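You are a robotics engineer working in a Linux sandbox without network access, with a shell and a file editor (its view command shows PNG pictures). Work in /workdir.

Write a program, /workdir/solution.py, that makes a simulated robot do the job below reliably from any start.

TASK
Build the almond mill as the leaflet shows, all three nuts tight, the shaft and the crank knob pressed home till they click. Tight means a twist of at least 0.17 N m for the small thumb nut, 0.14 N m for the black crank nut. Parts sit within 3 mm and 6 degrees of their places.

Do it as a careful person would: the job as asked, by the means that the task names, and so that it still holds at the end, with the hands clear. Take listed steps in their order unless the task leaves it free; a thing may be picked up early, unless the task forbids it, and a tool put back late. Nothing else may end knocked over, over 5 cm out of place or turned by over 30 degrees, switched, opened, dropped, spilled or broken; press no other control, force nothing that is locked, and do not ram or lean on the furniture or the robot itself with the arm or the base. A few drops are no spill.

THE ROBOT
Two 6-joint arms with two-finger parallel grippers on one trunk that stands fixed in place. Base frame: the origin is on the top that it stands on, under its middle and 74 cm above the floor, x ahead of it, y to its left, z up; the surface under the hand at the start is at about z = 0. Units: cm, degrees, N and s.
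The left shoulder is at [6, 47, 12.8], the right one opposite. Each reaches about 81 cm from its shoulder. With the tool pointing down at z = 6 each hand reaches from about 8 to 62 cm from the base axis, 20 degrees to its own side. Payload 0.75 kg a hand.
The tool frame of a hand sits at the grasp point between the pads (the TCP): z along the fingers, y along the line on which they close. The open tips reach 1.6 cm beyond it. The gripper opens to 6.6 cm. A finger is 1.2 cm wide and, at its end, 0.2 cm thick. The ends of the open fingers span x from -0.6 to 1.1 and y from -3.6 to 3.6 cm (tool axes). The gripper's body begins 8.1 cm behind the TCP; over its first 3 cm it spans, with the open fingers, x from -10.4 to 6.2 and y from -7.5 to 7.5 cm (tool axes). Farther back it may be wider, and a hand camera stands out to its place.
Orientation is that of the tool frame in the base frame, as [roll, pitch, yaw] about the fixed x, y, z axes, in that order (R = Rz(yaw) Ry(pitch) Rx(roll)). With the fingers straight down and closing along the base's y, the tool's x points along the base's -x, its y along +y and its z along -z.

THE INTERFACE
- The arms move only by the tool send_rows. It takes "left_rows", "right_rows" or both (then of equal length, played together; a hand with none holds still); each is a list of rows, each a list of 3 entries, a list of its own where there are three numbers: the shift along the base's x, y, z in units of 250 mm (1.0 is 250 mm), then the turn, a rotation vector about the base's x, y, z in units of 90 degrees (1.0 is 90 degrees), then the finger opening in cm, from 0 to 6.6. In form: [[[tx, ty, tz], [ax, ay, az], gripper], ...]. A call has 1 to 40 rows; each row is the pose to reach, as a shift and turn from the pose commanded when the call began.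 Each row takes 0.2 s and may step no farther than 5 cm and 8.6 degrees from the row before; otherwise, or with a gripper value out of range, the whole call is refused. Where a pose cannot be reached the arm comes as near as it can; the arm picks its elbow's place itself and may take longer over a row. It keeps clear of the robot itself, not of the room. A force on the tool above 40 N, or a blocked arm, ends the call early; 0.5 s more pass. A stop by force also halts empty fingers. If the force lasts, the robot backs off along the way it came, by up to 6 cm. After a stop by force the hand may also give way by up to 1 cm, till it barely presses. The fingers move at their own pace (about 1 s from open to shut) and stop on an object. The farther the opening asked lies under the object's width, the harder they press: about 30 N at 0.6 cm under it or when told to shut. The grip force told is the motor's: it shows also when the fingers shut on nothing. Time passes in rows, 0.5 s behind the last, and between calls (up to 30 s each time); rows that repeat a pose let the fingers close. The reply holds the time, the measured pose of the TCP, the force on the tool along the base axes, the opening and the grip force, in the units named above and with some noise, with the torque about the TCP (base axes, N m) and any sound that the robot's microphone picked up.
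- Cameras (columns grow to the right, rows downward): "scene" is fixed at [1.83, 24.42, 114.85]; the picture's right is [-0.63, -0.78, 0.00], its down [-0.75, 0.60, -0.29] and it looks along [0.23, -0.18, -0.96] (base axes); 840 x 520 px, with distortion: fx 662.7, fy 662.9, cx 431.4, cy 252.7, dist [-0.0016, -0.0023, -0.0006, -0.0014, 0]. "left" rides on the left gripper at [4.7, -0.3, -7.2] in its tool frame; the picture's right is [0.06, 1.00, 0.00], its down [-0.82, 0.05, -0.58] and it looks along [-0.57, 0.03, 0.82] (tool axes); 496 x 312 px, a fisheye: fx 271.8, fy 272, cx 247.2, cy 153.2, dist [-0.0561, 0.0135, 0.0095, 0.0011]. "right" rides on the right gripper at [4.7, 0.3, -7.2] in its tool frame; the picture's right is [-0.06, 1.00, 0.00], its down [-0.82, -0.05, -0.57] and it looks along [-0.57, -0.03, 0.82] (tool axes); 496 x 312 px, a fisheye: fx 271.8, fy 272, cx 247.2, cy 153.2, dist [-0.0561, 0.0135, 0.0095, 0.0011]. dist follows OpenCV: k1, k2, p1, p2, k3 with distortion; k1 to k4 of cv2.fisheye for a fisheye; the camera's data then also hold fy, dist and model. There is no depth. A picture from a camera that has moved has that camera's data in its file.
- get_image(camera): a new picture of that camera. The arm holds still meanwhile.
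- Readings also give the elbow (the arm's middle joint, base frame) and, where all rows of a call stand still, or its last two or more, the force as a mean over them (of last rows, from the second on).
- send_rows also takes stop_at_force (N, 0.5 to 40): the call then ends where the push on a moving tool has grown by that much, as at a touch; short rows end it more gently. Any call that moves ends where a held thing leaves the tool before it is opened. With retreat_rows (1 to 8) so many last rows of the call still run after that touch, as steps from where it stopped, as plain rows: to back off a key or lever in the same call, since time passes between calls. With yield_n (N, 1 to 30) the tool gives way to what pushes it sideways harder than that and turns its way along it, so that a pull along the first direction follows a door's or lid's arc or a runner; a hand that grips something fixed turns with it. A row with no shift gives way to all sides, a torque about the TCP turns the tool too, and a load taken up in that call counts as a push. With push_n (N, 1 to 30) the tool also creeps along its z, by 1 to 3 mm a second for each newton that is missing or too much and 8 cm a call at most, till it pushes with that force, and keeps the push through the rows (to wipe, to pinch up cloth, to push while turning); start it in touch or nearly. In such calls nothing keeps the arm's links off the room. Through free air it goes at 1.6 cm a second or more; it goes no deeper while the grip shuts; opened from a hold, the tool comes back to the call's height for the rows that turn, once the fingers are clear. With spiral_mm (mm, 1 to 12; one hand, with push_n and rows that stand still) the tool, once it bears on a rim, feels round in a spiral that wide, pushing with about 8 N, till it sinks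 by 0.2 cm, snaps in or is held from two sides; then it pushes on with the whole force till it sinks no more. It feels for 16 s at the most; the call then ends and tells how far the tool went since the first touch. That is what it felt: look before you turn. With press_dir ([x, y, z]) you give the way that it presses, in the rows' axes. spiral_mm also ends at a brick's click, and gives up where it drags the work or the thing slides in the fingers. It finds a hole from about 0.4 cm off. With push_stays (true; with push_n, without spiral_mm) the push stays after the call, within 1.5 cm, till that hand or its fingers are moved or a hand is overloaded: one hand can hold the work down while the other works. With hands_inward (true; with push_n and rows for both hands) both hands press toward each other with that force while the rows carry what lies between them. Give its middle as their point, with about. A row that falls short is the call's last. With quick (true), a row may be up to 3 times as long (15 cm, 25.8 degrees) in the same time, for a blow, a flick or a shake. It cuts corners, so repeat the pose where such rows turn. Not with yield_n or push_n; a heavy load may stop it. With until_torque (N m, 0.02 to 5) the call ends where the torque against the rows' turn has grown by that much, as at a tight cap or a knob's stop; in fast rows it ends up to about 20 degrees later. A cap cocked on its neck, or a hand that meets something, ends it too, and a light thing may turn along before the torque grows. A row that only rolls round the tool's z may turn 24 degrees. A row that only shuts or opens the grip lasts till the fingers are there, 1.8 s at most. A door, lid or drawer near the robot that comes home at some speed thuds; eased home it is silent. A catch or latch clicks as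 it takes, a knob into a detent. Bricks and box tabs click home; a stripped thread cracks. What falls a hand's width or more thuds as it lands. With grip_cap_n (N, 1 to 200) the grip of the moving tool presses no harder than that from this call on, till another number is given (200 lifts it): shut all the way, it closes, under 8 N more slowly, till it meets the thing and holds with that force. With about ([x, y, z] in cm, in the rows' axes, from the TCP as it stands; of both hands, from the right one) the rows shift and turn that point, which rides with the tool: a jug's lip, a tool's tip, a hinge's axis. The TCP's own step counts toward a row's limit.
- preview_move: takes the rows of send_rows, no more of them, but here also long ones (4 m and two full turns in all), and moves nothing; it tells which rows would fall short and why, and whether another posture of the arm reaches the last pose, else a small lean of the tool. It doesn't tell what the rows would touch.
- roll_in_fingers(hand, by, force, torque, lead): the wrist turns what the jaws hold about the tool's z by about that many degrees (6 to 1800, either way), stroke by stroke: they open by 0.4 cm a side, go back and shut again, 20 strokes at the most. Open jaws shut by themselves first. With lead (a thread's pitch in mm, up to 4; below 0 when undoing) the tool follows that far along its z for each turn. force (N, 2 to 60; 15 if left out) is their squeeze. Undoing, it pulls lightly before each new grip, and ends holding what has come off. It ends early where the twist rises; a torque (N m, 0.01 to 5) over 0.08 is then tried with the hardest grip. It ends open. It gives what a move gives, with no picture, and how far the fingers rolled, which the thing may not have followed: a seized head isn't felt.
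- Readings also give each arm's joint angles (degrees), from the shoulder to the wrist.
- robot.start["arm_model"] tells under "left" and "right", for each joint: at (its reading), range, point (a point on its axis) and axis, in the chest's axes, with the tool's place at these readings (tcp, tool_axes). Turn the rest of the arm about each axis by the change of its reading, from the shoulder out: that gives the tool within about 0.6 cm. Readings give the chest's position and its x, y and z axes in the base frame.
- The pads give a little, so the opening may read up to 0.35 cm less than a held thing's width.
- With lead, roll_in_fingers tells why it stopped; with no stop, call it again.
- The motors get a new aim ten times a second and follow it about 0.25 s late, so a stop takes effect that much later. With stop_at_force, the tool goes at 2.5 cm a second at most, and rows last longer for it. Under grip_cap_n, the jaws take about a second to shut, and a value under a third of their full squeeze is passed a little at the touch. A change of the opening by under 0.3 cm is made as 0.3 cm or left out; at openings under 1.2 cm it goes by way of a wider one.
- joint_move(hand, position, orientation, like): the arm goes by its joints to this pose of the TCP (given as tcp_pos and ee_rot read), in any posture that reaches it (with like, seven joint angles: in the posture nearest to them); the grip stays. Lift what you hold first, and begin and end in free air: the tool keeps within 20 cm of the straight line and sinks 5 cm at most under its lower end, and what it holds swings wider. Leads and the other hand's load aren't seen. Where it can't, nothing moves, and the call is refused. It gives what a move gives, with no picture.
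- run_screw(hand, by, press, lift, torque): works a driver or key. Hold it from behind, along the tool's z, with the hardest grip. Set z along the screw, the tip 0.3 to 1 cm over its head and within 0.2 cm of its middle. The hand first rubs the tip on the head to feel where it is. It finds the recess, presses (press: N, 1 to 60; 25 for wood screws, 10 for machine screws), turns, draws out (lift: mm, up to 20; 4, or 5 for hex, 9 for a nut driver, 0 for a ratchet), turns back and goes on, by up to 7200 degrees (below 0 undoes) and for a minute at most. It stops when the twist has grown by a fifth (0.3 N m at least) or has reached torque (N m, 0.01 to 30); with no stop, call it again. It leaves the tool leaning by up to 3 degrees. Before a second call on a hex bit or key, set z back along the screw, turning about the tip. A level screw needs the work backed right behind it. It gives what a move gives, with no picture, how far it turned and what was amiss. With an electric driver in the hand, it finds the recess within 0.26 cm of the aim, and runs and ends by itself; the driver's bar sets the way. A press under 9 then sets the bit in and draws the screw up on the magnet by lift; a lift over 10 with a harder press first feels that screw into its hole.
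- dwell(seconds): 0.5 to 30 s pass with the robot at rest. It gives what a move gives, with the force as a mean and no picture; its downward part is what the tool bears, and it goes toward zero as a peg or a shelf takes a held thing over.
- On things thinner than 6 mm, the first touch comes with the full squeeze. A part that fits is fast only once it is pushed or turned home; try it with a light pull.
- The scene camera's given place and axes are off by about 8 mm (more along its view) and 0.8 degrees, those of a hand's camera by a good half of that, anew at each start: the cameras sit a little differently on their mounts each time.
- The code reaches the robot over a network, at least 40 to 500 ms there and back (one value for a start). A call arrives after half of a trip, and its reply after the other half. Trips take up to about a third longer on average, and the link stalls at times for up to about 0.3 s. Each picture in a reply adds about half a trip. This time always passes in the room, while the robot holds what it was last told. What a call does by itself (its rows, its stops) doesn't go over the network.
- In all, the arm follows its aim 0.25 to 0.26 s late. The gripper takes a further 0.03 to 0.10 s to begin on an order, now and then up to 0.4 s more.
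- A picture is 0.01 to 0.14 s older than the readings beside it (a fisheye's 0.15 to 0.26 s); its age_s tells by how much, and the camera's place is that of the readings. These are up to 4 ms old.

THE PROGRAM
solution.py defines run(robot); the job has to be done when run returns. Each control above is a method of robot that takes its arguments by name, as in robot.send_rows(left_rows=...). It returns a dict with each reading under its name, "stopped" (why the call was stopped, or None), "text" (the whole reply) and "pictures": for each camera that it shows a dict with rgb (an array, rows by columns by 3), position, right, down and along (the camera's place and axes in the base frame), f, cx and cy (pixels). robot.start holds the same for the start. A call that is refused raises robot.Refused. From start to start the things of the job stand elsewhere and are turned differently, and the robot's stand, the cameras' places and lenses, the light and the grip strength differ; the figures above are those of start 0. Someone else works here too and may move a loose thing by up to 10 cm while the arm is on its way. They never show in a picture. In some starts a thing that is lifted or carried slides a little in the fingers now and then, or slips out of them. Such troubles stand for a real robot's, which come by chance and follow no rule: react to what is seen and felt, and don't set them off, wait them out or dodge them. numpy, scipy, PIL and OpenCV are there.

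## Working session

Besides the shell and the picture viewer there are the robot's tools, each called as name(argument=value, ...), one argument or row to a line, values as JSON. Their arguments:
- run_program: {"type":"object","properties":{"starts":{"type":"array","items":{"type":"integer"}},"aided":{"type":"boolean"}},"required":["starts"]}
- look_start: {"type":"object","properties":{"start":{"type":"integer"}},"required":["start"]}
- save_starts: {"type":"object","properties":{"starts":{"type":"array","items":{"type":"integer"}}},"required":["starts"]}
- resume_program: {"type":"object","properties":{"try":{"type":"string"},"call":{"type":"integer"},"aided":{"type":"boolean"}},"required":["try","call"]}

Start 0 reads:
time_s: 0.0
left_tcp_pos: [32.71, 13.48, 23.71]
left_ee_rot: [179.0, -0.8, 179.8]
left_wrist_force: [0.4, -0.6, -0.1]
left_ft_torque: [0.0, -0.03, -0.02]
left_gripper_width: 6.59
left_grip_force: 0.1
left_joint angles: [51.5, 15.0, 0.0, 68.4, 0.0, 97.9, 51.3]
left_elbow: [14.39, 36.39, 40.19]
right_tcp_pos: [31.06, -16.7, 23.77]
right_ee_rot: [-179.1, -0.8, -179.6]
right_wrist_force: [0.4, -0.5, -0.7]
right_ft_torque: [0.0, -0.06, -0.01]
right_gripper_width: 6.59
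right_grip_force: 0.0
right_joint angles: [50.3, 7.5, 0.0, 78.8, 0.1, 95.0, 49.9]
right_elbow: [12.31, -39.5, 41.79]
chest position: [0.0, 0.01, 12.8]
chest axes: [[1.0, 0.0, 0.0], [0.0, 1.0, 0.0], [0.0, 0.0, 1.0]]
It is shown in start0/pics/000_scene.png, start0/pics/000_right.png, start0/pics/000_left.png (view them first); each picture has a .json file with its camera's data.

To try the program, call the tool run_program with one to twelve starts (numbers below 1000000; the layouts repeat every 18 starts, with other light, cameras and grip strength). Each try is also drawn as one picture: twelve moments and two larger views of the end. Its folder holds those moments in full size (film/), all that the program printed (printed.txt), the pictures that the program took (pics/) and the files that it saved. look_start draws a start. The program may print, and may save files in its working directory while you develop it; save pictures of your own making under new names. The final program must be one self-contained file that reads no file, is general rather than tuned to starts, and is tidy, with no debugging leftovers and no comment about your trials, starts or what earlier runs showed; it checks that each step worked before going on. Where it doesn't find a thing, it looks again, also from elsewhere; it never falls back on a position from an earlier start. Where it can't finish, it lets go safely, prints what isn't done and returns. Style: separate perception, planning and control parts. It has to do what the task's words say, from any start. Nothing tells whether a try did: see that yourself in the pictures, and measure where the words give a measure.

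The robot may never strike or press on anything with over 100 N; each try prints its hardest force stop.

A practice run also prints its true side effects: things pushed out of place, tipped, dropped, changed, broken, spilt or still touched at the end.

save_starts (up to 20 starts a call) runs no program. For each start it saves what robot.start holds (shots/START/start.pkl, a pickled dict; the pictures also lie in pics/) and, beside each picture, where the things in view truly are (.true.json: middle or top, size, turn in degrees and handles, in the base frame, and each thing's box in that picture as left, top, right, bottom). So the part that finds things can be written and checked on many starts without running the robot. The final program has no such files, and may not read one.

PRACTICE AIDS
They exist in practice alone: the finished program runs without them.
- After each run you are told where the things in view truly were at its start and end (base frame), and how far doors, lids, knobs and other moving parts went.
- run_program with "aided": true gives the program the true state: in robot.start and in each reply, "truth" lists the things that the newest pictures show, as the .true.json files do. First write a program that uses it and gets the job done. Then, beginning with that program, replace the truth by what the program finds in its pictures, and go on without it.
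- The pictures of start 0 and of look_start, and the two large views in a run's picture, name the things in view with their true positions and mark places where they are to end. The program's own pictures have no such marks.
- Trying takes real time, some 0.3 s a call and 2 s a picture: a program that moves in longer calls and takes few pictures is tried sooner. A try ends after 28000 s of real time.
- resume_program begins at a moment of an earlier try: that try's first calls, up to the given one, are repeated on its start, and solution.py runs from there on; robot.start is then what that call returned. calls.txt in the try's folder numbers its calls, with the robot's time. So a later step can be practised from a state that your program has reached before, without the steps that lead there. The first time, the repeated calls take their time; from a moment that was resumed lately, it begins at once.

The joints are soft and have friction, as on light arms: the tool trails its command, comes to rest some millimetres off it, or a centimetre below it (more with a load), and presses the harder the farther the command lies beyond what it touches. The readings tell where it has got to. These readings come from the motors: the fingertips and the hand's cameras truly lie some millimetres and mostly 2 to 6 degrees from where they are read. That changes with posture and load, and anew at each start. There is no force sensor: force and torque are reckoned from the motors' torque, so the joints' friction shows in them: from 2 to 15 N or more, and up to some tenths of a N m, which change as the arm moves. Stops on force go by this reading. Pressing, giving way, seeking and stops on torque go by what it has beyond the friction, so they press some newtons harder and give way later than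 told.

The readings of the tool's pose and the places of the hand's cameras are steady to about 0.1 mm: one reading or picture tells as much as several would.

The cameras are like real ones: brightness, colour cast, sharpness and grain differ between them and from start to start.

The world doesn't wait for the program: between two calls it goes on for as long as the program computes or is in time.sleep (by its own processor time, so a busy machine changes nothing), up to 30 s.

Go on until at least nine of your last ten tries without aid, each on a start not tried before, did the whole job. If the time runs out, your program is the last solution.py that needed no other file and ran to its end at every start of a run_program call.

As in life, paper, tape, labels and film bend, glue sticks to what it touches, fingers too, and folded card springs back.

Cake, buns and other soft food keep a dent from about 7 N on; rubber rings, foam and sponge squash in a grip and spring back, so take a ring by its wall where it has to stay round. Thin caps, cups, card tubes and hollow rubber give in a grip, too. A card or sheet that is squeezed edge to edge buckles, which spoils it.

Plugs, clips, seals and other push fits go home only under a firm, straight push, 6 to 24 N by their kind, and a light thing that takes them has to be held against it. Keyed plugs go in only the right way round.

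```bash
cd /workdir; ls -laR . | head -50; cat start0/pics/*.json; nproc; free -g; python3 -c "import cv2,numpy,scipy;print(cv2.__version__,numpy.__version__,scipy.__version__)"; pip list 2>/dev/null
```

```text
.:
total 16
drwxr-xr-x  4 agent agent 4096 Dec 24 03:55 .
drwxr-xr-x 22 root  root  4096 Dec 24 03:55 ..
drwxr-xr-x  2 agent agent 4096 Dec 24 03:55 pics
drwxr-xr-x  3 agent agent 4096 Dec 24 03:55 start0

./pics:
total 8
drwxr-xr-x 2 agent agent 4096 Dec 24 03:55 .
drwxr-xr-x 4 agent agent 4096 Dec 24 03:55 ..

./start0:
total 12
drwxr-xr-x 3 agent agent 4096 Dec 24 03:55 .
drwxr-xr-x 4 agent agent 4096 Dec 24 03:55 ..
drwxr-xr-x 2 agent agent 4096 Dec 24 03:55 pics

./start0/pics:
total 1172
drwxr-xr-x 2 agent agent   4096 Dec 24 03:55 .
drwxr-xr-x 3 agent agent   4096 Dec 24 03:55 ..
-rw-r--r-- 1 agent agent    266 Jan  1  1970 000_left.json
-rw-r--r-- 1 agent agent 225879 Jan  1  1970 000_left.png
-rw-r--r-- 1 agent agent    274 Jan  1  1970 000_right.json
-rw-r--r-- 1 agent agent 253839 Jan  1  1970 000_right.png
-rw-r--r-- 1 agent agent    277 Jan  1  1970 000_scene.json
-rw-r--r-- 1 agent agent 694267 Jan  1  1970 000_scene.png
{"position": [28.0, 13.16, 30.93], "right": [-0.0553, 0.9983, 0.017], "down": [0.824, 0.036, 0.5654], "along": [0.5638, 0.0452, -0.8246], "f": 271.8, "cx": 247.2, "cy": 153.2, "fy": 272.0, "dist": [-0.0561, 0.0135, 0.0095, 0.0011], "model": "fisheye", "age_s": 0.19}{"position": [26.44, -16.43, 30.94], "right": [0.0541, 0.9984, -0.0164], "down": [0.8248, -0.0353, 0.5644], "along": [0.5629, -0.0441, -0.8253], "f": 271.8, "cx": 247.2, "cy": 153.2, "fy": 272.0, "dist": [-0.0561, 0.0135, 0.0095, 0.0011], "model": "fisheye", "age_s": 0.196}{"position": [1.83, 24.42, 114.85], "right": [-0.6264, -0.7795, 0.0], "down": [-0.7456, 0.5991, -0.2919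], "along": [0.2276, -0.1828, -0.9564], "f": 662.7, "cx": 431.4, "cy": 252.7, "fy": 662.9, "dist": [-0.0016, -0.0023, -0.0006, -0.0014, 0], "model": "radial", "age_s": 0.086}2
               total        used        free      shared  buff/cache   available
Mem:               3           0           3           0           0           3
Swap:              0           0           0
4.12.0 2.3.5 1.16.1
```

View /workdir/start0/pics/000_scene.png

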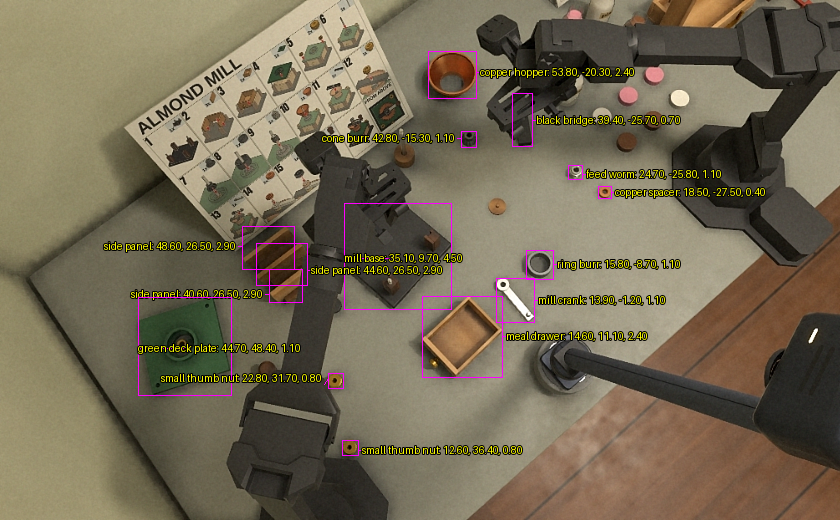

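View /workdir/start0/pics/000_right.png

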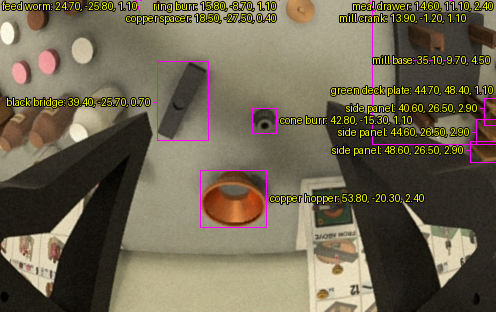

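View /workdir/start0/pics/000_left.png

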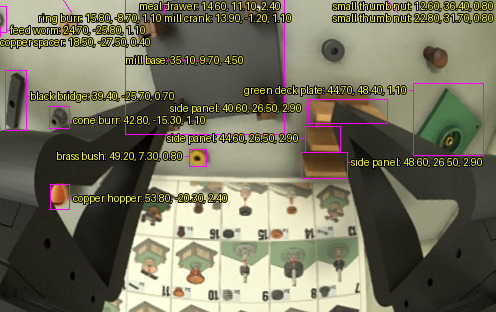

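save_starts(
  starts=[0,1,2,3,4,5,6,7,8,9,10,11,12,13,14,15,16,17],
)

```text
shots/0: start.pkl, pics/000_scene.true.json, pics/000_right.true.json, pics/000_left.true.json
shots/1: start.pkl, pics/000_scene.true.json, pics/000_right.true.json, pics/000_left.true.json
shots/2: start.pkl, pics/000_scene.true.json, pics/000_right.true.json, pics/000_left.true.json
shots/3: start.pkl, pics/000_scene.true.json, pics/000_right.true.json, pics/000_left.true.json
shots/4: start.pkl, pics/000_scene.true.json, pics/000_right.true.json, pics/000_left.true.json
shots/5: start.pkl, pics/000_scene.true.json, pics/000_right.true.json, pics/000_left.true.json
shots/6: start.pkl, pics/000_scene.true.json, pics/000_right.true.json, pics/000_left.true.json
shots/7: start.pkl, pics/000_scene.true.json, pics/000_right.true.json, pics/000_left.true.json
shots/8: start.pkl, pics/000_scene.true.json, pics/000_right.true.json, pics/000_left.true.json
shots/9: start.pkl, pics/000_scene.true.json, pics/000_right.true.json, pics/000_left.true.json
shots/10: start.pkl, pics/000_scene.true.json, pics/000_right.true.json, pics/000_left.true.json
shots/11: start.pkl, pics/000_scene.true.json, pics/000_right.true.json, pics/000_left.true.json
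shots/12: start.pkl, pics/000_scene.true.json, pics/000_right.true.json, pics/000_left.true.json
shots/13: start.pkl, pics/000_scene.true.json, pics/000_right.true.json, pics/000_left.true.json
shots/14: start.pkl, pics/000_scene.true.json, pics/000_right.true.json, pics/000_left.true.json
shots/15: start.pkl, pics/000_scene.true.json, pics/000_right.true.json, pics/000_left.true.json
shots/16: start.pkl, pics/000_scene.true.json, pics/000_right.true.json, pics/000_left.true.json
shots/17: start.pkl, pics/000_scene.true.json, pics/000_right.true.json, pics/000_left.true.json
```

```bash
cd /workdir; ls shots/0 shots/0/pics; cat shots/0/pics/000_scene.true.json; echo; python3 -c "
import pickle
d=pickle.load(open('shots/0/start.pkl','rb'))
for k,v in d.items():
    if k=='pictures':
        for c,p in v.items(): print(c,{a:(b if a!='rgb' else b.shape) for a,b in p.items()})
    else: print(k,repr(v))
"; python3 -m pip list 2>/dev/null; which gcc g++ cc; python3 --version
```

```text
shots/0:
pics
start.pkl

shots/0/pics:
000_left.json
000_left.png
000_left.true.json
000_right.json
000_right.png
000_right.true.json
000_scene.json
000_scene.png
000_scene.true.json
{"time_s": 0.0, "things": [{"name": "mill base", "centre": [35.1, 9.7, 4.5], "size": [15.6, 15.6, 8.9], "yaw": -81.0, "tilt": 0, "foot_top_z": [0.0, 8.9], "box": [344, 203, 451, 309]}, {"name": "side panel", "centre": [40.6, 26.5, 2.9], "size": [9.4, 0.8, 5.0], "yaw": -90.0, "tilt": 0, "foot_top_z": [0.4, 5.4], "box": [269, 269, 302, 302]}, {"name": "side panel", "centre": [44.6, 26.5, 2.9], "size": [9.4, 0.8, 5.0], "yaw": -90.0, "tilt": 0, "foot_top_z": [0.4, 5.4], "box": [256, 243, 307, 285]}, {"name": "side panel", "centre": [48.6, 26.5, 2.9], "size": [9.4, 0.8, 5.0], "yaw": -90.0, "tilt": 0, "foot_top_z": [0.4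, 5.4], "box": [242, 226, 294, 269]}, {"name": "meal drawer", "centre": [14.6, 11.1, 2.4], "size": [8.2, 12.6, 4.7], "yaw": -176.0, "tilt": 0, "foot_top_z": [0.0, 4.7], "box": [422, 296, 502, 377]}, {"name": "green deck plate", "centre": [44.7, 48.4, 1.1], "size": [13.4, 13.4, 2.2], "yaw": -112.0, "tilt": 0, "foot_top_z": [0.0, 2.2], "box": [138, 297, 231, 395]}, {"name": "cone burr", "centre": [42.8, -15.3, 1.1], "size": [2.9, 2.9, 2.1], "yaw": -162.0, "tilt": 0, "foot_top_z": [0.0, 2.1], "box": [461, 131, 476, 147]}, {"name": "ring burr", "centre": [15.8, -8.7, 1.1], "size": [4.6, 4.6, 2.2], "yaw": -176.0, "tilt": 0, "foot_top_z": [0.0, 2.2], "box": [526, 250, 553, 279]}, {"name": "feed worm", "centre": [24.7, -25.8, 1.1], "size": [2.1, 2.1, 2.2], "yaw": -54.0, "tilt": 0, "foot_top_z": [0.0, 2.2], "box": [568, 165, 582, 179]}, {"name": "copper hopper", "centre": [53.8, -20.3, 2.4], "size": [9.2, 9.2, 4.8], "yaw": 97.0, "tilt": 0, "foot_top_z": [0.0, 4.8], "box": [428, 51, 476, 98]}, {"name": "black bridge", "centre": [39.4, -25.7, 0.7], "size": [10.6, 2.4, 1.3], "yaw": 146.0, "tilt": 0, "foot_top_z": [0.0, 1.3], "box": [512, 93, 532, 146]}, {"name": "brass bush", "centre": [49.2, 7.3, 0.8], "size": [2.4, 2.4, 1.5], "yaw": 128.0, "tilt": 0, "foot_top_z": [0.0, 1.5]}, {"name": "mill crank", "centre": [13.9, -1.2, 1.1], "size": [9.0, 2.3, 2.2], "yaw": 178.0, "tilt": 0, "foot_top_z": [0.0, 2.3], "box": [496, 278, 534, 322]}, {"name": "copper spacer", "centre": [18.5, -27.5, 0.4], "size": [2.2, 2.2, 0.8], "yaw": 46.0, "tilt": 0, "foot_top_z": [0.0, 0.8], "box": [598, 186, 611, 198]}, {"name": "small thumb nut", "centre": [12.6, 36.4, 0.8], "size": [2.5, 2.5, 1.5], "yaw": -168.0, "tilt": 0, "foot_top_z": [0.0, 1.5], "box": [342, 440, 358, 455]}, {"name": "small thumb nut", "centre":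 [22.8, 31.7, 0.8], "size": [2.5, 2.5, 1.5], "yaw": -32.0, "tilt": 0, "foot_top_z": [0.0, 1.5], "box": [328, 373, 343, 388]}]}
stopped None
text 'time_s: 0.0\nleft_tcp_pos: [32.71, 13.48, 23.71]\nleft_ee_rot: [179.0, -0.8, 179.8]\nleft_wrist_force: [0.4, -0.6, -0.1]\nleft_ft_torque: [0.0, -0.03, -0.02]\nleft_gripper_width: 6.59\nleft_grip_force: 0.1\nleft_joint angles: [51.5, 15.0, 0.0, 68.4, 0.0, 97.9, 51.3]\nleft_elbow: [14.39, 36.39, 40.19]\nright_tcp_pos: [31.06, -16.7, 23.77]\nright_ee_rot: [-179.1, -0.8, -179.6]\nright_wrist_force: [0.4, -0.5, -0.7]\nright_ft_torque: [0.0, -0.06, -0.01]\nright_gripper_width: 6.59\nright_grip_force: 0.0\nright_joint angles: [50.3, 7.5, 0.0, 78.8, 0.1, 95.0, 49.9]\nright_elbow: [12.31, -39.5, 41.79]\nchest position: [0.0, 0.01, 12.8]\nchest axes: [[1.0, 0.0, 0.0], [0.0, 1.0, 0.0], [0.0, 0.0, 1.0]]'
time_s 0.0
left_tcp_pos [32.71, 13.48, 23.71]
left_ee_rot [179.0, -0.8, 179.8]
left_wrist_force [0.4, -0.6, -0.1]
left_ft_torque [0.0, -0.03, -0.02]
left_gripper_width 6.59
left_grip_force 0.1
left_joint angles [51.5, 15.0, 0.0, 68.4, 0.0, 97.9, 51.3]
left_elbow [14.39, 36.39, 40.19]
right_tcp_pos [31.06, -16.7, 23.77]
right_ee_rot [-179.1, -0.8, -179.6]
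right_wrist_force [0.4, -0.5, -0.7]
right_ft_torque [0.0, -0.06, -0.01]
right_gripper_width 6.59
right_grip_force 0.0
right_joint angles [50.3, 7.5, 0.0, 78.8, 0.1, 95.0, 49.9]
right_elbow [12.31, -39.5, 41.79]
chest position [0.0, 0.01, 12.8]
chest axes [[1.0, 0.0, 0.0], [0.0, 1.0, 0.0], [0.0, 0.0, 1.0]]
scene {'position': array([  1.83,  24.42, 114.85]), 'right': array([-0.6264, -0.7795,  0.    ]), 'down': array([-0.7456,  0.5991, -0.2919]), 'along': array([ 0.2276, -0.1828, -0.9564]), 'f': 662.7, 'cx': 431.4, 'cy': 252.7, 'fy': 662.9, 'dist': array([-0.0016, -0.0023, -0.0006, -0.0014,  0.    ]), 'model': 'radial', 'age_s': 0.086, 'rgb': (520, 840, 3)}
right {'position': array([ 26.44, -16.43,  30.94]), 'right': array([ 0.0541,  0.9984, -0.0164]), 'down': array([ 0.8248, -0.0353,  0.5644]), 'along': array([ 0.5629, -0.0441, -0.8253]), 'f': 271.8, 'cx': 247.2, 'cy': 153.2, 'fy': 272.0, 'dist': array([-0.0561,  0.0135,  0.0095,  0.0011]), 'model': 'fisheye', 'age_s': 0.196, 'rgb': (312, 496, 3)}
left {'position': array([28.  , 13.16, 30.93]), 'right': array([-0.0553,  0.9983,  0.017 ]), 'down': array([0.824 , 0.036 , 0.5654]), 'along': array([ 0.5638,  0.0452, -0.8246]), 'f': 271.8, 'cx': 247.2, 'cy': 153.2, 'fy': 272.0, 'dist': array([-0.0561,  0.0135,  0.0095,  0.0011]), 'model': 'fisheye', 'age_s': 0.19, 'rgb': (312, 496, 3)}
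arm_model {'left': {'at': [51.48, 14.99, 0.0, 68.43, 0.03, 97.85, 51.26], 'range': [[-175.0, 175.0], [-104.0, 70.0], [0.0, 0.0], [2.0, 178.0], [-175.0, 175.0], [-105.0, 126.0], [-175.0, 175.0]], 'point': [[6.0, 47.0, -4.8], [6.0, 47.0, 0.0], [6.0, 47.0, 0.0], [14.41, 36.43, 27.44], [26.79, 20.89, 29.74], [32.98, 13.11, 30.88], [32.83, 13.29, 20.41]], 'axis': [[0.0, 0.0, -1.0], [0.7824, 0.6228, 0.0], [0.0, 0.0, 0.0], [0.7824, 0.6228, 0.0], [-0.6187, 0.7772, -0.1146], [0.7824, 0.6228, -0.0005], [0.0142, -0.0171, 0.9998]], 'slides': [False, False, False, False, False, False, False], 'tcp': [32.7, 13.45, 10.91], 'tool_axes': [[-0.9999, 0.0029, 0.0135], [0.0032, 0.9999, 0.017], [-0.0134, 0.0171, -0.9998]]}, 'right': {'at': [50.35, 7.46, 0.0, 78.8, 0.11, 94.96, 49.92], 'range': [[-175.0, 175.0], [-104.0, 70.0], [0.0, 0.0], [2.0, 178.0], [-175.0, 175.0], [-105.0, 126.0], [-175.0, 175.0]], 'point': [[6.0, -47.0, -4.8], [6.0, -47.0, 0.0], [6.0, -47.0, 0.0], [12.25, -39.46, 28.98], [24.99, -24.09, 30.28], [31.35, -16.41, 30.94], [31.2, -16.57, 20.47]], 'axis': [[0.0, 0.0, 1.0], [-0.7699, 0.6381, 0.0], [0.0, 0.0, 0.0], [-0.7699, 0.6381, 0.0], [0.6368, 0.7683, 0.0654], [-0.77, 0.638, 0.0019], [-0.015, -0.0151, -0.9998]], 'slides': [False, False, False, False, False, False, False], 'tcp': [31.06, -16.71, 10.97], 'tool_axes': [[-0.9999, -0.0067, 0.0143], [-0.007, 0.9999, -0.015], [-0.0142, -0.0151, -0.9998]]}}
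Python 3.13.15which: no gcc in (/usr/local/sbin:/usr/local/bin:/usr/sbin:/usr/bin:/sbin:/bin)
which: no g++ in (/usr/local/sbin:/usr/local/bin:/usr/sbin:/usr/bin:/sbin:/bin)
which: no cc in (/usr/local/sbin:/usr/local/bin:/usr/sbin:/usr/bin:/sbin:/bin)
```

View /workdir/v/sc0.png

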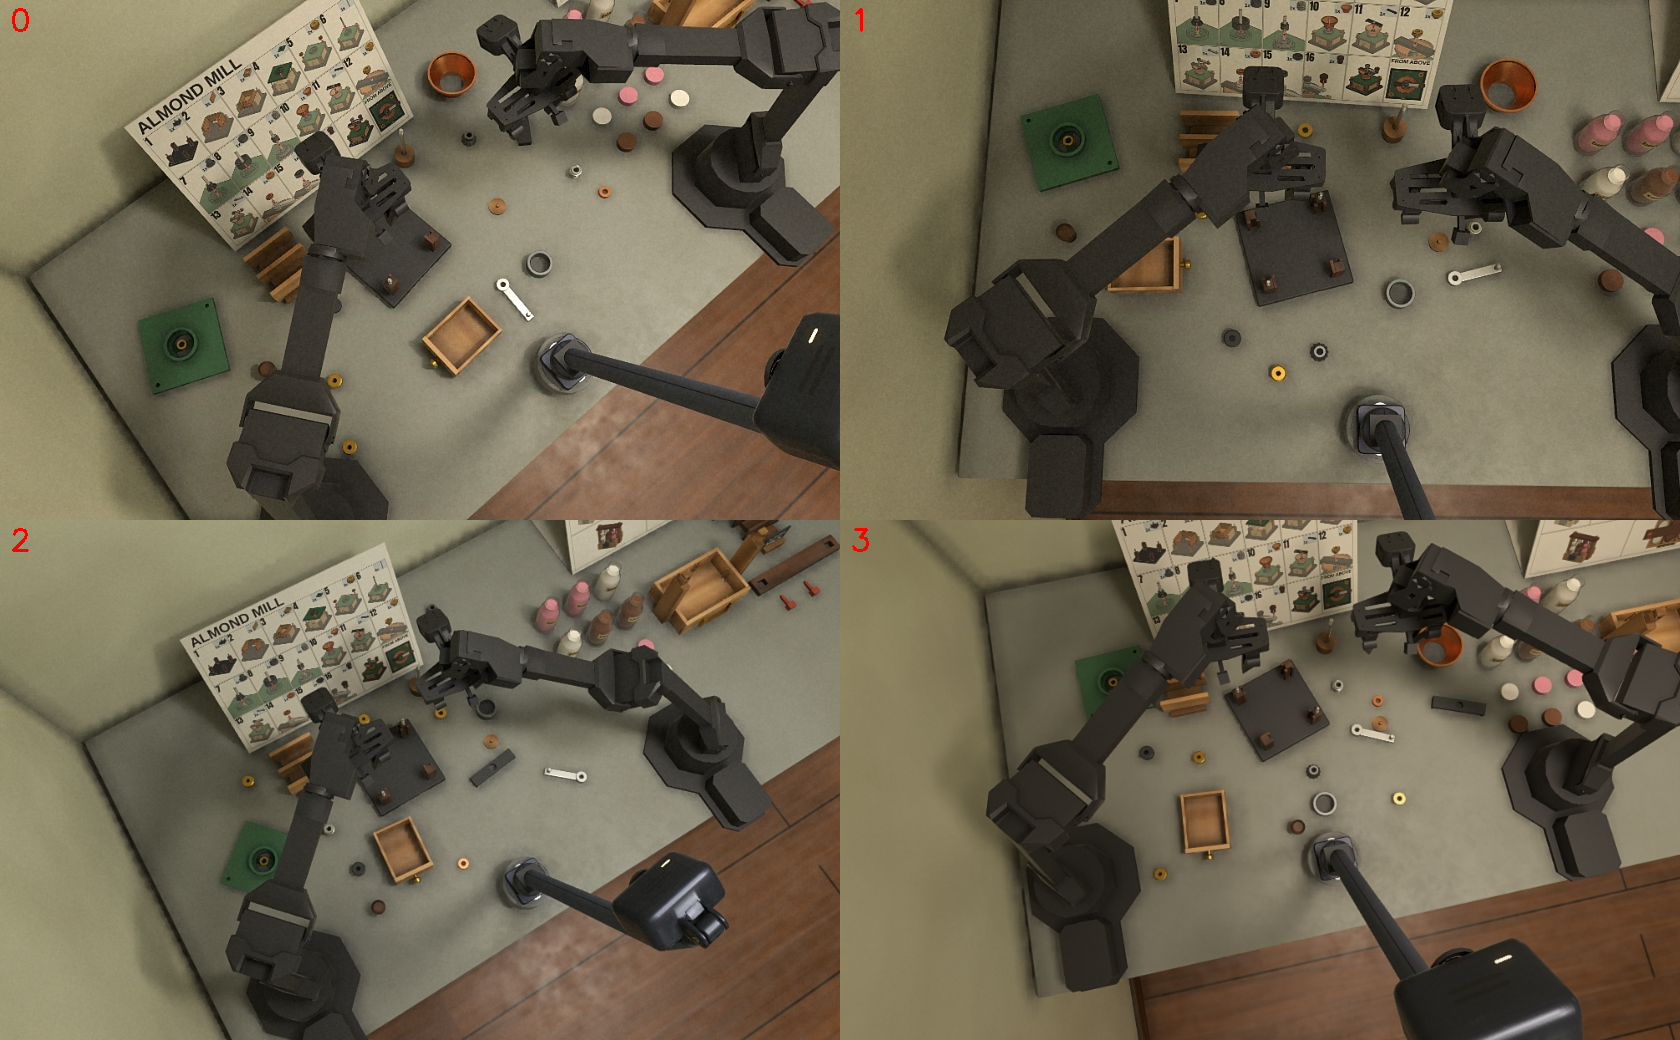

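```bash
cd /workdir; python3 -c "
import json,collections
T=collections.defaultdict(dict)
for s in range(18):
    for c in ['scene','left','right']:
        for t in json.load(open(f'shots/{s}/pics/000_{c}.true.json'))['things']:
            T[t['name']][(s,tuple(t['centre']))]=t
for n,v in T.items():
    t=list(v.values())[0]
    print(n,set(tuple(x['size']) for x in v.values()),set(tuple(x['foot_top_z']) for x in v.values()),set(x['tilt'] for x in v.values()), set(k for x in v.values() for k in x))
    print('   ',' '.join(f'{k[0]}:({k[1][0]:.0f},{k[1][1]:.0f},{x[\"yaw\"]:.0f})' for k,x in v.items()))
"
```

```text
mill base {(15.6, 15.6, 8.9)} {(0.0, 8.9)} {0} {'size', 'foot_top_z', 'box', 'name', 'centre', 'yaw', 'tilt'}
    0:(35,10,-81) 1:(28,13,-75) 2:(35,10,-90) 3:(31,4,-162) 4:(28,6,-88) 5:(33,10,-95) 6:(34,8,-90) 7:(39,8,-102) 8:(32,3,-92) 9:(31,6,-87) 10:(33,11,-83) 11:(35,10,-90) 12:(42,11,178) 13:(38,9,-3) 14:(42,10,-98) 15:(35,10,-90) 16:(35,10,-90) 17:(36,19,-2)
side panel {(9.4, 0.8, 5.0)} {(0.4, 5.4)} {0} {'size', 'foot_top_z', 'box', 'name', 'centre', 'yaw', 'tilt'}
    0:(41,26,-90) 0:(45,26,-90) 0:(49,26,-90) 1:(41,26,-90) 1:(45,26,-90) 1:(49,26,-90) 2:(41,26,-90) 2:(45,26,-90) 2:(49,26,-90) 3:(36,22,-90) 3:(40,22,-90) 3:(44,22,-90) 4:(36,22,-90) 4:(40,22,-90) 4:(44,22,-90) 5:(41,26,-90) 5:(45,26,-90) 5:(49,26,-90) 6:(41,26,-90) 6:(45,26,-90) 6:(49,26,-90) 7:(41,26,-90) 7:(45,26,-90) 7:(49,26,-90) 8:(36,22,-90) 8:(40,22,-90) 8:(44,22,-90) 9:(36,22,-90) 9:(40,22,-90) 9:(44,22,-90) 10:(41,26,-90) 10:(45,26,-90) 10:(49,26,-90) 11:(41,26,-90) 11:(45,26,-90) 11:(49,26,-90) 12:(41,26,-90) 12:(45,26,-90) 12:(49,26,-90) 13:(41,26,-90) 13:(45,26,-90) 13:(49,26,-90) 14:(41,26,-90) 14:(45,26,-90) 14:(49,26,-90) 15:(41,26,-90) 15:(45,26,-90) 15:(49,26,-90) 16:(41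,26,-90) 16:(45,26,-90) 16:(49,26,-90) 17:(41,36,-90) 17:(45,36,-90) 17:(49,36,-90)
meal drawer {(8.2, 12.6, 4.7)} {(0.0, 4.7)} {0} {'size', 'foot_top_z', 'box', 'name', 'centre', 'yaw', 'tilt'}
    0:(15,11,-176) 1:(24,35,2) 2:(17,18,-96) 3:(11,22,-95) 4:(19,23,87) 5:(24,26,-92) 6:(15,-1,-93) 7:(9,28,85) 8:(16,20,-97) 9:(22,24,-79) 10:(25,-4,88) 11:(17,16,70) 12:(24,41,-173) 13:(9,19,48) 14:(28,26,-96) 15:(25,28,-156) 16:(13,26,77) 17:(36,56,-103)
green deck plate {(13.4, 13.4, 2.2)} {(0.0, 2.2)} {0} {'size', 'foot_top_z', 'box', 'name', 'centre', 'yaw', 'tilt'}
    0:(45,48,-112) 1:(45,50,-162) 2:(31,42,41) 3:(43,35,-87) 4:(41,36,6) 5:(48,48,177) 6:(45,46,-131) 7:(33,48,89) 8:(35,42,-172) 9:(37,39,-103) 10:(41,48,83) 11:(56,45,-152) 12:(42,45,49) 13:(40,48,-7) 14:(42,40,-90) 15:(36,50,127) 16:(43,48,161) 17:(57,54,-73)
cone burr {(2.9, 2.9, 2.1)} {(0.0, 2.1)} {0} {'size', 'foot_top_z', 'box', 'name', 'centre', 'yaw', 'tilt'}
    0:(43,-15,-162) 1:(11,9,-105) 2:(62,-16,-97) 3:(17,-0,30) 4:(40,7,-62) 5:(46,10,-61) 6:(46,14,-38) 7:(43,-6,103) 8:(45,7,-140) 9:(54,-21,-39) 10:(13,2,-76) 11:(15,-20,152) 12:(34,-14,-148) 13:(41,-17,21) 14:(13,-4,-171) 15:(47,-18,-88) 16:(58,-14,-152) 17:(38,-9,-81)
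ring burr {(4.6, 4.6, 2.2)} {(0.0, 2.2)} {0} {'size', 'foot_top_z', 'box', 'name', 'centre', 'yaw', 'tilt'}
    0:(16,-9,-176) 1:(20,-4,-61) 2:(36,-13,-131) 3:(10,-1,-8) 4:(30,23,172) 5:(23,-5,13) 6:(20,14,-72) 7:(23,-5,-145) 8:(12,-10,151) 9:(18,-4,26) 10:(47,15,110) 11:(57,-22,-33) 12:(20,8,-179) 13:(22,17,78) 14:(11,2,-92) 15:(39,-3,7) 16:(19,-2,-68) 17:(30,-6,37)
feed worm {(2.1, 2.1, 2.2)} {(0.0, 2.2)} {0} {'size', 'foot_top_z', 'box', 'name', 'centre', 'yaw', 'tilt'}
    0:(25,-26,-54) 1:(31,-16,-91) 2:(30,28,140) 3:(33,-9,19) 4:(16,-5,-17) 5:(14,8,-108) 6:(45,7,-130) 7:(34,-6,-13) 8:(25,-8,-100) 9:(2,-18,-125) 10:(47,-15,-4) 11:(26,-4,-142) 12:(14,-2,18) 13:(24,-3,119) 14:(20,1,-48) 15:(23,14,55) 16:(48,6,87) 17:(8,33,-6)
copper hopper {(9.2, 9.2, 4.8)} {(0.0, 4.8)} {0} {'size', 'foot_top_z', 'box', 'name', 'centre', 'yaw', 'tilt'}
    0:(54,-20,97) 1:(54,-22,99) 2:(46,-16,-90) 3:(36,-30,-93) 4:(39,-20,31) 5:(47,-18,1) 6:(46,-23,165) 7:(45,-14,-90) 8:(34,-17,-67) 9:(38,-22,-77) 10:(38,-20,-115) 11:(41,-20,-97) 12:(45,-24,-129) 13:(34,-6,-87) 14:(43,-14,-159) 15:(15,-3,78) 16:(41,-13,-176) 17:(49,-10,-114)
black bridge {(10.6, 2.4, 1.3)} {(0.0, 1.3)} {0} {'size', 'foot_top_z', 'box', 'name', 'centre', 'yaw', 'tilt'}
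    0:(39,-26,146) 1:(40,-8,112) 2:(24,-8,97) 3:(24,-32,-111) 4:(16,-27,-58) 5:(10,-9,163) 6:(36,-9,-131) 7:(19,-17,-52) 8:(22,-29,-165) 9:(28,-22,-99) 10:(23,-23,-136) 11:(35,-7,-97) 12:(12,-13,122) 13:(50,-24,-143) 14:(13,15,-88) 15:(39,-15,77) 16:(22,13,106) 17:(38,3,1)
brass bush {(2.4, 2.4, 1.5)} {(0.0, 1.5)} {0} {'size', 'foot_top_z', 'box', 'name', 'centre', 'yaw', 'tilt'}
    0:(49,7,128) 1:(47,11,48) 2:(40,-4,-18) 3:(8,-15,-84) 4:(29,-6,-63) 5:(45,1,155) 6:(22,-13,-170) 7:(33,-18,35) 8:(18,-17,-139) 9:(19,-32,-67) 10:(19,15,-161) 11:(21,-3,3) 12:(28,-4,-161) 13:(26,6,-170) 14:(19,-5,-124) 15:(49,11,-175) 16:(33,-10,-10) 17:(16,11,-145)
mill crank {(9.0, 2.3, 2.2)} {(0.0, 2.3)} {0} {'size', 'foot_top_z', 'box', 'name', 'centre', 'yaw', 'tilt'}
    0:(14,-1,178) 1:(24,-16,-75) 2:(15,-20,49) 3:(22,-14,-116) 4:(4,-11,-1) 5:(13,2,30) 6:(21,-19,-10) 7:(37,-27,-143) 8:(10,-21,88) 9:(11,-13,-30) 10:(13,8,-12) 11:(22,-11,-33) 12:(27,-25,-22) 13:(11,-14,16) 14:(14,-20,-39) 15:(25,-9,-89) 16:(38,-2,-16) 17:(19,-9,-51)
copper spacer {(2.2, 2.2, 0.8)} {(0.0, 0.8)} {0} {'size', 'foot_top_z', 'box', 'name', 'centre', 'yaw', 'tilt'}
    0:(18,-28,46) 1:(42,13,-62) 2:(10,8,90) 3:(29,-16,139) 4:(19,-17,-8) 5:(21,-21,-160) 6:(49,-8,-169) 7:(47,-25,-167) 8:(48,-26,167) 9:(25,-9,-72) 10:(7,-12,-171) 11:(25,-19,149) 12:(35,-9,158) 13:(18,8,-102) 14:(25,-8,122) 15:(48,4,-107) 16:(26,-26,163) 17:(24,3,-56)
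small thumb nut {(2.5, 2.5, 1.5)} {(0.0, 1.5)} {0} {'size', 'foot_top_z', 'box', 'name', 'centre', 'yaw', 'tilt'}
    0:(13,36,-168) 0:(23,32,-32) 1:(34,28,126) 1:(8,15,90) 2:(47,10,16) 2:(48,38,-22) 3:(4,32,174) 3:(25,21,-159) 4:(4,15,-130) 4:(27,42,-25) 5:(9,29,-67) 5:(19,46,-45) 6:(10,32,-140) 6:(17,32,-73) 7:(34,31,174) 7:(20,42,145) 8:(19,28,-68) 8:(4,34,-8) 9:(1,31,-101) 9:(24,39,69) 10:(25,24,-36) 10:(22,46,-159) 11:(40,39,-169) 11:(34,31,33) 12:(28,27,61) 12:(25,16,123) 13:(62,35,-102) 13:(27,30,125) 14:(18,26,11) 14:(37,52,151) 15:(22,8,-72) 15:(15,10,106) 16:(28,24,5) 16:(14,37,52) 17:(25,53,-19) 17:(30,41,44)
```

look_start(
  start=17,
)

```text
time_s: 0.0
left_tcp_pos: [33.92, 48.73, 28.19]
left_ee_rot: [-179.9, -1.1, 179.9]
left_wrist_force: [0.4, 0.5, -0.6]
left_ft_torque: [0.01, -0.03, -0.02]
left_gripper_width: 6.59
left_grip_force: 0.1
left_joint angles: [-3.5, -13.6, 0.0, 94.4, 0.0, 100.3, -3.7]
left_elbow: [4.8, 46.91, 43.39]
right_tcp_pos: [39.5, -47.01, 20.22]
right_ee_rot: [-179.9, -1.1, -179.7]
right_wrist_force: [0.3, -0.6, 1.4]
right_ft_torque: [-0.02, 0.03, 0.02]
right_gripper_width: 6.59
right_grip_force: 0.0
right_joint angles: [0.1, -3.7, 0.0, 99.3, -0.1, 85.5, -0.2]
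right_elbow: [10.01, -46.98, 43.09]
chest position: [0.0, -0.01, 12.8]
chest axes: [[1.0, 0.0, 0.0], [0.0, 1.0, 0.0], [0.0, 0.0, 1.0]]
pictures: runs/002_start17/pics/000_scene.png, runs/002_start17/pics/000_right.png, runs/002_start17/pics/000_left.png
```

View /workdir/runs/002_start17/pics/000_scene.png

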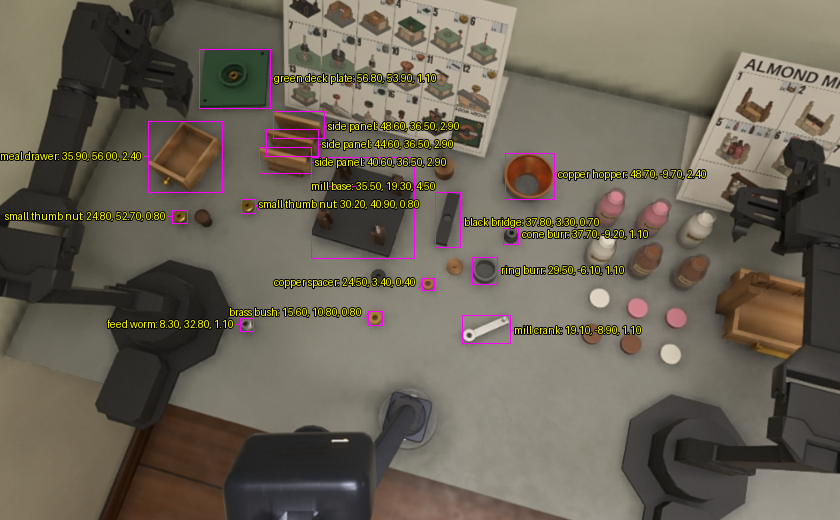

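```bash
cd /workdir; mkdir -p dev; cat > dev/cam.py <<'E'
import numpy as np, cv2, pickle, json
def rays(p,uv):
    uv=np.asarray(uv,float).reshape(-1,1,2)
    K=np.array([[p['f'],0,p['cx']],[0,p['fy'],p['cy']],[0,0,1.]])
    if p['model']=='fisheye': n=cv2.fisheye.undistortPoints(uv,K,np.array(p['dist'],float))
    else: n=cv2.undistortPoints(uv,K,np.array(p['dist'],float))
    n=n.reshape(-1,2)
    R=np.array([p['right'],p['down'],p['along']])
    d=np.c_[n,np.ones(len(n))]@R
    return d/np.linalg.norm(d,axis=1,keepdims=True)
def onz(p,uv,z):
    d=rays(p,uv); o=np.array(p['position'])
    return o+d*((z-o[2])/d[:,2:3])
def tri(obs):
    A=np.zeros((3,3));b=np.zeros(3)
    for p,uv in obs:
        d=rays(p,uv)[0];M=np.eye(3)-np.outer(d,d);A+=M;b+=M@np.array(p['position'])
    return np.linalg.solve(A,b)
def start(s): return pickle.load(open(f'/workdir/shots/{s}/start.pkl','rb'))
E
cd dev; python3 -c "
from cam import *
p=start(0)['pictures']['scene'];q=start(2)['pictures']['scene']
print(onz(p,[(236,250),(413,117)],0))
print(onz(q,[(248,232),(425,160)],0))
print(tri([(p,(124,127)),(q,(180,118))]))
print(onz(q,[(180,118),(385,23)],28))
print(onz(p,[(30,274),(166,193),(470,515)],0))
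print(onz(p,[(404,157),(497,206),(562,362)],0))
"
```

```text
[[ 51.73789186  29.75623419   0.        ]
 [ 52.74673265 -11.9309241    0.        ]]
[[53.3890992  37.1408208   0.        ]
 [48.16122136 -3.53482267  0.        ]]
[79.41362037 34.685077    8.7660101 ]
[[67.24839874 35.99546414 28.        ]
 [65.20346295 -5.33069141 28.        ]]
[[ 7.10728649e+01  6.10397784e+01  1.42108547e-14]
 [ 6.91355015e+01  3.36889411e+01  0.00000000e+00]
 [-9.35871639e+00  2.53753828e+01  0.00000000e+00]]
[[ 47.18776615  -5.35957393   0.        ]
 [ 28.59598095 -12.66790295   0.        ]
 [ -0.35173125  -2.7591576    0.        ]]
```

```bash
cd /workdir; cat > dev/lib0.py <<'E'
import numpy as np, cv2, pickle, time
from scipy.spatial.transform import Rotation as Rot
def Rz(a): return Rot.from_euler('z',a,degrees=True).as_matrix()
def Ry(a): return Rot.from_euler('y',a,degrees=True).as_matrix()
def Rx(a): return Rot.from_euler('x',a,degrees=True).as_matrix()
DOWN=np.diag([-1.,1,-1])
class Bot:
    def __init__(s,robot):
        s.r=robot; s.last=robot.start; s.grip={'left':6.6,'right':6.6}; s.log=[]
    def pose(s,h):
        return np.array(s.last[h+'_tcp_pos'],float), Rot.from_euler('xyz',s.last[h+'_ee_rot'],degrees=True).as_matrix()
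    def upd(s,rep):
        s.last={**s.last,**rep}; return rep
    def rel(s,h,dp,rv=(0,0,0),grip=None,step=3.0,astep=8.,hold=0,**kw):
        if grip is not None: s.grip[h]=grip
        dp=np.array(dp,float); rv=np.array(rv,float)
        n=max(1,int(np.ceil(max(np.linalg.norm(dp)/step,np.linalg.norm(rv)/astep))))
        k=int(np.ceil(n/(40-hold))); n=int(np.ceil(n/k))
        for _ in range(k):
            rows=[[list(dp/k*(i+1)/n/25),list(rv/k*(i+1)/n/90),s.grip[h]] for i in range(n)]
            rows+=[rows[-1]]*hold
            rep=s.upd(s.r.send_rows(**{h+'_rows':rows},**kw))
            if rep['stopped']: print('STOP',rep['stopped']); break
        return rep
    def go(s,h,p,R=None,**kw):
        p0,R0=s.pose(h)
        rv=np.zeros(3) if R is None else Rot.from_matrix(R@R0.T).as_rotvec(degrees=True)
        return s.rel(h,np.array(p)-p0,rv,**kw)
    def pic(s,c,name=None):
        rep=s.upd(s.r.get_image(camera=c)); p=rep['pictures'][c]
        if name:
            pickle.dump({**{k:v for k,v in s.last.items() if k!='pictures'},'pic':p,'cam':c},open(name+'.pkl','wb'))
        return p
CAMPOS=np.array([4.7,0,-7.2]); CAMDIR=np.array([-.57,0,.82])
E
cat > dev/e1.py <<'E'
def run(robot):
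    import os,sys
    b=Bot(robot)
    print([m for m in dir(robot) if not m.startswith('_')])
    print(robot.start.get('truth'))
    r=b.go('right',[25,-35,25],DOWN); print(r['text'], r['pictures'].keys())
    R=Ry(-25)@DOWN
    n=np.array([-.82,0,.57]);up=np.array([.57,0,.82])
    i=0
    for v in (8,19):
        for y in ((23,9,-5) if v==8 else (-5,9,23)):
            c=np.array([52.3,y,0])+up*v+n*19
            r=b.go('left',c-R@CAMPOS,R,hold=2)
            print(c-R@CAMPOS,b.pose('left')[0],r['left_ee_rot'],r['left_wrist_force'],r['time_s'])
            b.pic('left',f'l{i}');i+=1
    print(b.last['text'])
    b.go('left',[25,45,25],DOWN)
    b.pic('scene','s')
    print(b.last['text'])
E
cat dev/lib0.py dev/e1.py > solution.py
```

```text
(no output)
```

run_program(
  starts=[0],
  aided=true,
)

```text
start 0: the program ran to its end; ended at 19 s after 15 calls; force stops 0; side effects: none; picture: runs/003_start0/film.png
truly, at the start (base frame, cm): mill base middle [35.1, 9.7, 4.5], turned -81.0 degrees; side panel middle [40.6, 26.5, 2.9], turned -90.0 degrees; side panel middle [44.6, 26.5, 2.9], turned -90.0 degrees; side panel middle [48.6, 26.5, 2.9], turned -90.0 degrees; meal drawer middle [14.6, 11.1, 2.4], turned -176.0 degrees; green deck plate middle [44.7, 48.4, 1.1], turned -112.0 degrees; cone burr middle [42.8, -15.3, 1.1], turned -162.0 degrees; ring burr middle [15.8, -8.7, 1.1], turned -176.0 degrees; feed worm middle [24.7, -25.8, 1.1], turned -54.0 degrees; copper hopper middle [53.8, -20.3, 2.4], turned 97.0 degrees; black bridge middle [39.4, -25.7, 0.7], turned 146.0 degrees; brass bush middle [49.2, 7.3, 0.8], turned 128.0 degrees; mill crank middle [13.9, -1.2, 1.1], turned 178.0 degrees; copper spacer middle [18.5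, -27.5, 0.4], turned 46.0 degrees; small thumb nut middle [12.6, 36.4, 0.8], turned -168.0 degrees; small thumb nut middle [22.8, 31.7, 0.8], turned -32.0 degrees
truly, at the end (base frame, cm): mill base middle [35.1, 9.7, 4.5], turned -81.0 degrees; side panel middle [40.6, 26.5, 2.9], turned -90.0 degrees; side panel middle [44.6, 26.5, 2.9], turned -90.0 degrees; side panel middle [48.6, 26.5, 2.9], turned -90.0 degrees; meal drawer middle [14.6, 11.1, 2.4], turned -176.0 degrees; green deck plate middle [44.7, 48.4, 1.1], turned -112.0 degrees; cone burr middle [42.8, -15.3, 1.1], turned -162.0 degrees; ring burr middle [15.8, -8.7, 1.1], turned -176.0 degrees; feed worm middle [24.7, -25.8, 1.1], turned -54.0 degrees; copper hopper middle [53.8, -20.3, 2.4], turned 97.0 degrees; black bridge middle [39.4, -25.7, 0.7], turned 146.0 degrees; brass bush middle [49.2, 7.3, 0.8], turned 128.0 degrees; mill crank middle [13.9, -1.2, 1.1], turned 178.0 degrees; copper spacer middle [18.5, -27.5, 0.4], turned 46.0 degrees; small thumb nut middle [12.6, 36.4, 0.8], turned -168.0 degrees; small thumb nut middle [22.8, 31.7, 0.8], turned -32.0 degrees
6, 4.6, 2.2], 'yaw': -176.0, 'tilt': 0, 'foot_top_z': [0.0, 2.2]}, {'name': 'feed worm', 'centre': [24.7, -25.8, 1.1], 'size': [2.1, 2.1, 2.2], 'yaw': -54.0, 'tilt': 0, 'foot_top_z': [0.0, 2.2]}, {'name': 'copper hopper', 'centre': [53.8, -20.3, 2.4], 'size': [9.2, 9.2, 4.8], 'yaw': 97.0, 'tilt': 0, 'foot_top_z': [0.0, 4.8]}, {'name': 'black bridge', 'centre': [39.4, -25.7, 0.7], 'size': [10.6, 2.4, 1.3], 'yaw': 146.0, 'tilt': 0, 'foot_top_z': [0.0, 1.3]}, {'name': 'brass bush', 'centre': [49.2, 7.3, 0.8], 'size': [2.4, 2.4, 1.5], 'yaw': 128.0, 'tilt': 0, 'foot_top_z': [0.0, 1.5]}, {'name': 'mill crank', 'centre': [13.9, -1.2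, 1.1], 'size': [9.0, 2.3, 2.2], 'yaw': 178.0, 'tilt': 0, 'foot_top_z': [0.0, 2.3]}, {'name': 'copper spacer', 'centre': [18.5, -27.5, 0.4], 'size': [2.2, 2.2, 0.8], 'yaw': 46.0, 'tilt': 0, 'foot_top_z': [0.0, 0.8]}, {'name': 'small thumb nut', 'centre': [12.6, 36.4, 0.8], 'size': [2.5, 2.5, 1.5], 'yaw': -168.0, 'tilt': 0, 'foot_top_z': [0.0, 1.5]}, {'name': 'small thumb nut', 'centre': [22.8, 31.7, 0.8], 'size': [2.5, 2.5, 1.5], 'yaw': -32.0, 'tilt': 0, 'foot_top_z': [0.0, 1.5]}]
time_s: 2.2
left_tcp_pos: [32.73, 13.43, 23.7]
left_ee_rot: [179.2, -0.7, 179.8]
left_wrist_force: [2.3, -3.3, 1.9]
left_ft_torque: [0.12, 0.04, 0.0]
left_gripper_width: 6.59
left_grip_force: 0.0
left_joint angles: [51.5, 15.0, 0.0, 68.5, 0.1, 97.7, 51.3]
left_elbow: [14.39, 36.39, 40.19]
right_tcp_pos: [25.08, -34.95, 25.51]
right_ee_rot: [179.4, 0.0, 179.8]
right_wrist_force: [4.3, 3.6, 3.7]
right_ft_torque: [0.0, 0.05, -0.05]
right_gripper_width: 6.59
right_grip_force: 0.0
right_joint angles: [31.9, -25.2, 0.0, 109.5, 0.5, 95.4, 32.1]
right_elbow: [-0.3, -50.9, 42.49]
right joints allow a turn about the tool's z of: [140.0, -200.0]
chest position: [0.0, 0.01, 12.8]
chest axes: [[1.0, 0.0, 0.0], [0.0, 1.0, 0.0], [0.0, 0.0, 1.0]] dict_keys([])
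[48.58249808 23.         12.85088976] [48.29 22.98 13.35] [-179.2, 25.1, 179.9] [1.5, -1.1, 3.0] 4.9
[48.58249808  9.         12.85088976] [48.47  9.43 12.04] [179.0, 24.6, 179.6] [-7.6, 8.9, -1.6] 7.4
[48.58249808 -5.         12.85088976] [48.89  0.76 12.45] [179.5, 24.9, -179.8] [-6.1, 7.7, -0.9] 9.3
[54.85249808 -5.         21.87088976] [48.88  0.75 12.45] [179.5, 24.9, -179.8] [-4.5, 6.8, -0.1] 10.6
[54.85249808  9.         21.87088976] [51.03  3.8  14.37] [178.4, 23.8, 179.4] [-0.6, -0.7, -3.8] 12.2
[54.85249808 23.         21.87088976] [54.97 22.78 23.04] [-178.6, 25.0, -179.5] [12.2, -8.2, 3.7] 15.2
taken
taken
```

```bash
cd /workdir/runs/003_start0; ls . pics film; cat calls.txt | cut -c1-200; head -c 600 printed.txt; python3 -c "
import pickle,cv2,numpy as np
ims=[pickle.load(open(f'l{i}.pkl','rb'))['pic']['rgb'][::-1,::-1,::-1] for i in (0,1,2,5)]
cv2.imwrite('/workdir/v/a.png',cv2.resize(np.vstack([np.hstack(ims[:2]),np.hstack(ims[2:])]),None,fx=1.7,fy=1.7,interpolation=cv2.INTER_CUBIC))
"
```

```text
.:
calls.txt
film
film.png
l0.pkl
l1.pkl
l2.pkl
l3.pkl
l4.pkl
l5.pkl
pics
printed.txt
s.pkl
solution.py

film:
00_0s.png
01_0s.png
02_5s.png
03_5s.png
04_11s.png
05_11s.png
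06_19s.png
07_19s.png
08_19s.png
09_19s.png
10_19s.png
11_19s.png

pics:
000_left.json
000_left.png
000_right.json
000_right.png
000_scene.json
000_scene.png
003_left.json
003_left.png
006_left.json
006_left.png
008_left.json
008_left.png
011_left.json
011_left.png
013_left.json
013_left.png
015_left.json
015_left.png
018_scene.json
018_scene.png
1 2.2 s send_rows
2 4.9 s send_rows
3 5.1 s get_image
4 7.4 s send_rows
5 7.6 s get_image
6 9.3 s send_rows
7 9.6 s get_image
8 10.6 s send_rows
9 10.8 s get_image
10 12.2 s send_rows
11 12.5 s get_image
12 15.2 s send_rows
13 15.4 s get_image
14 18.8 s send_rows
15 19.0 s get_image
['Refused', 'start']
[{'name': 'mill base', 'centre': [35.1, 9.7, 4.5], 'size': [15.6, 15.6, 8.9], 'yaw': -81.0, 'tilt': 0, 'foot_top_z': [0.0, 8.9]}, {'name': 'side panel', 'centre': [40.6, 26.5, 2.9], 'size': [9.4, 0.8, 5.0], 'yaw': -90.0, 'tilt': 0, 'foot_top_z': [0.4, 5.4]}, {'name': 'side panel', 'centre': [44.6, 26.5, 2.9], 'size': [9.4, 0.8, 5.0], 'yaw': -90.0, 'tilt': 0, 'foot_top_z': [0.4, 5.4]}, {'name': 'side panel', 'centre': [48.6, 26.5, 2.9], 'size': [9.4, 0.8, 5.0], 'yaw': -90.0, 'tilt': 0, 'foot_top_z': [0.4, 5.4]}, {'name': 'meal drawer', 'centre': [14.6, 11.1, 2.4], 'size': [
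```

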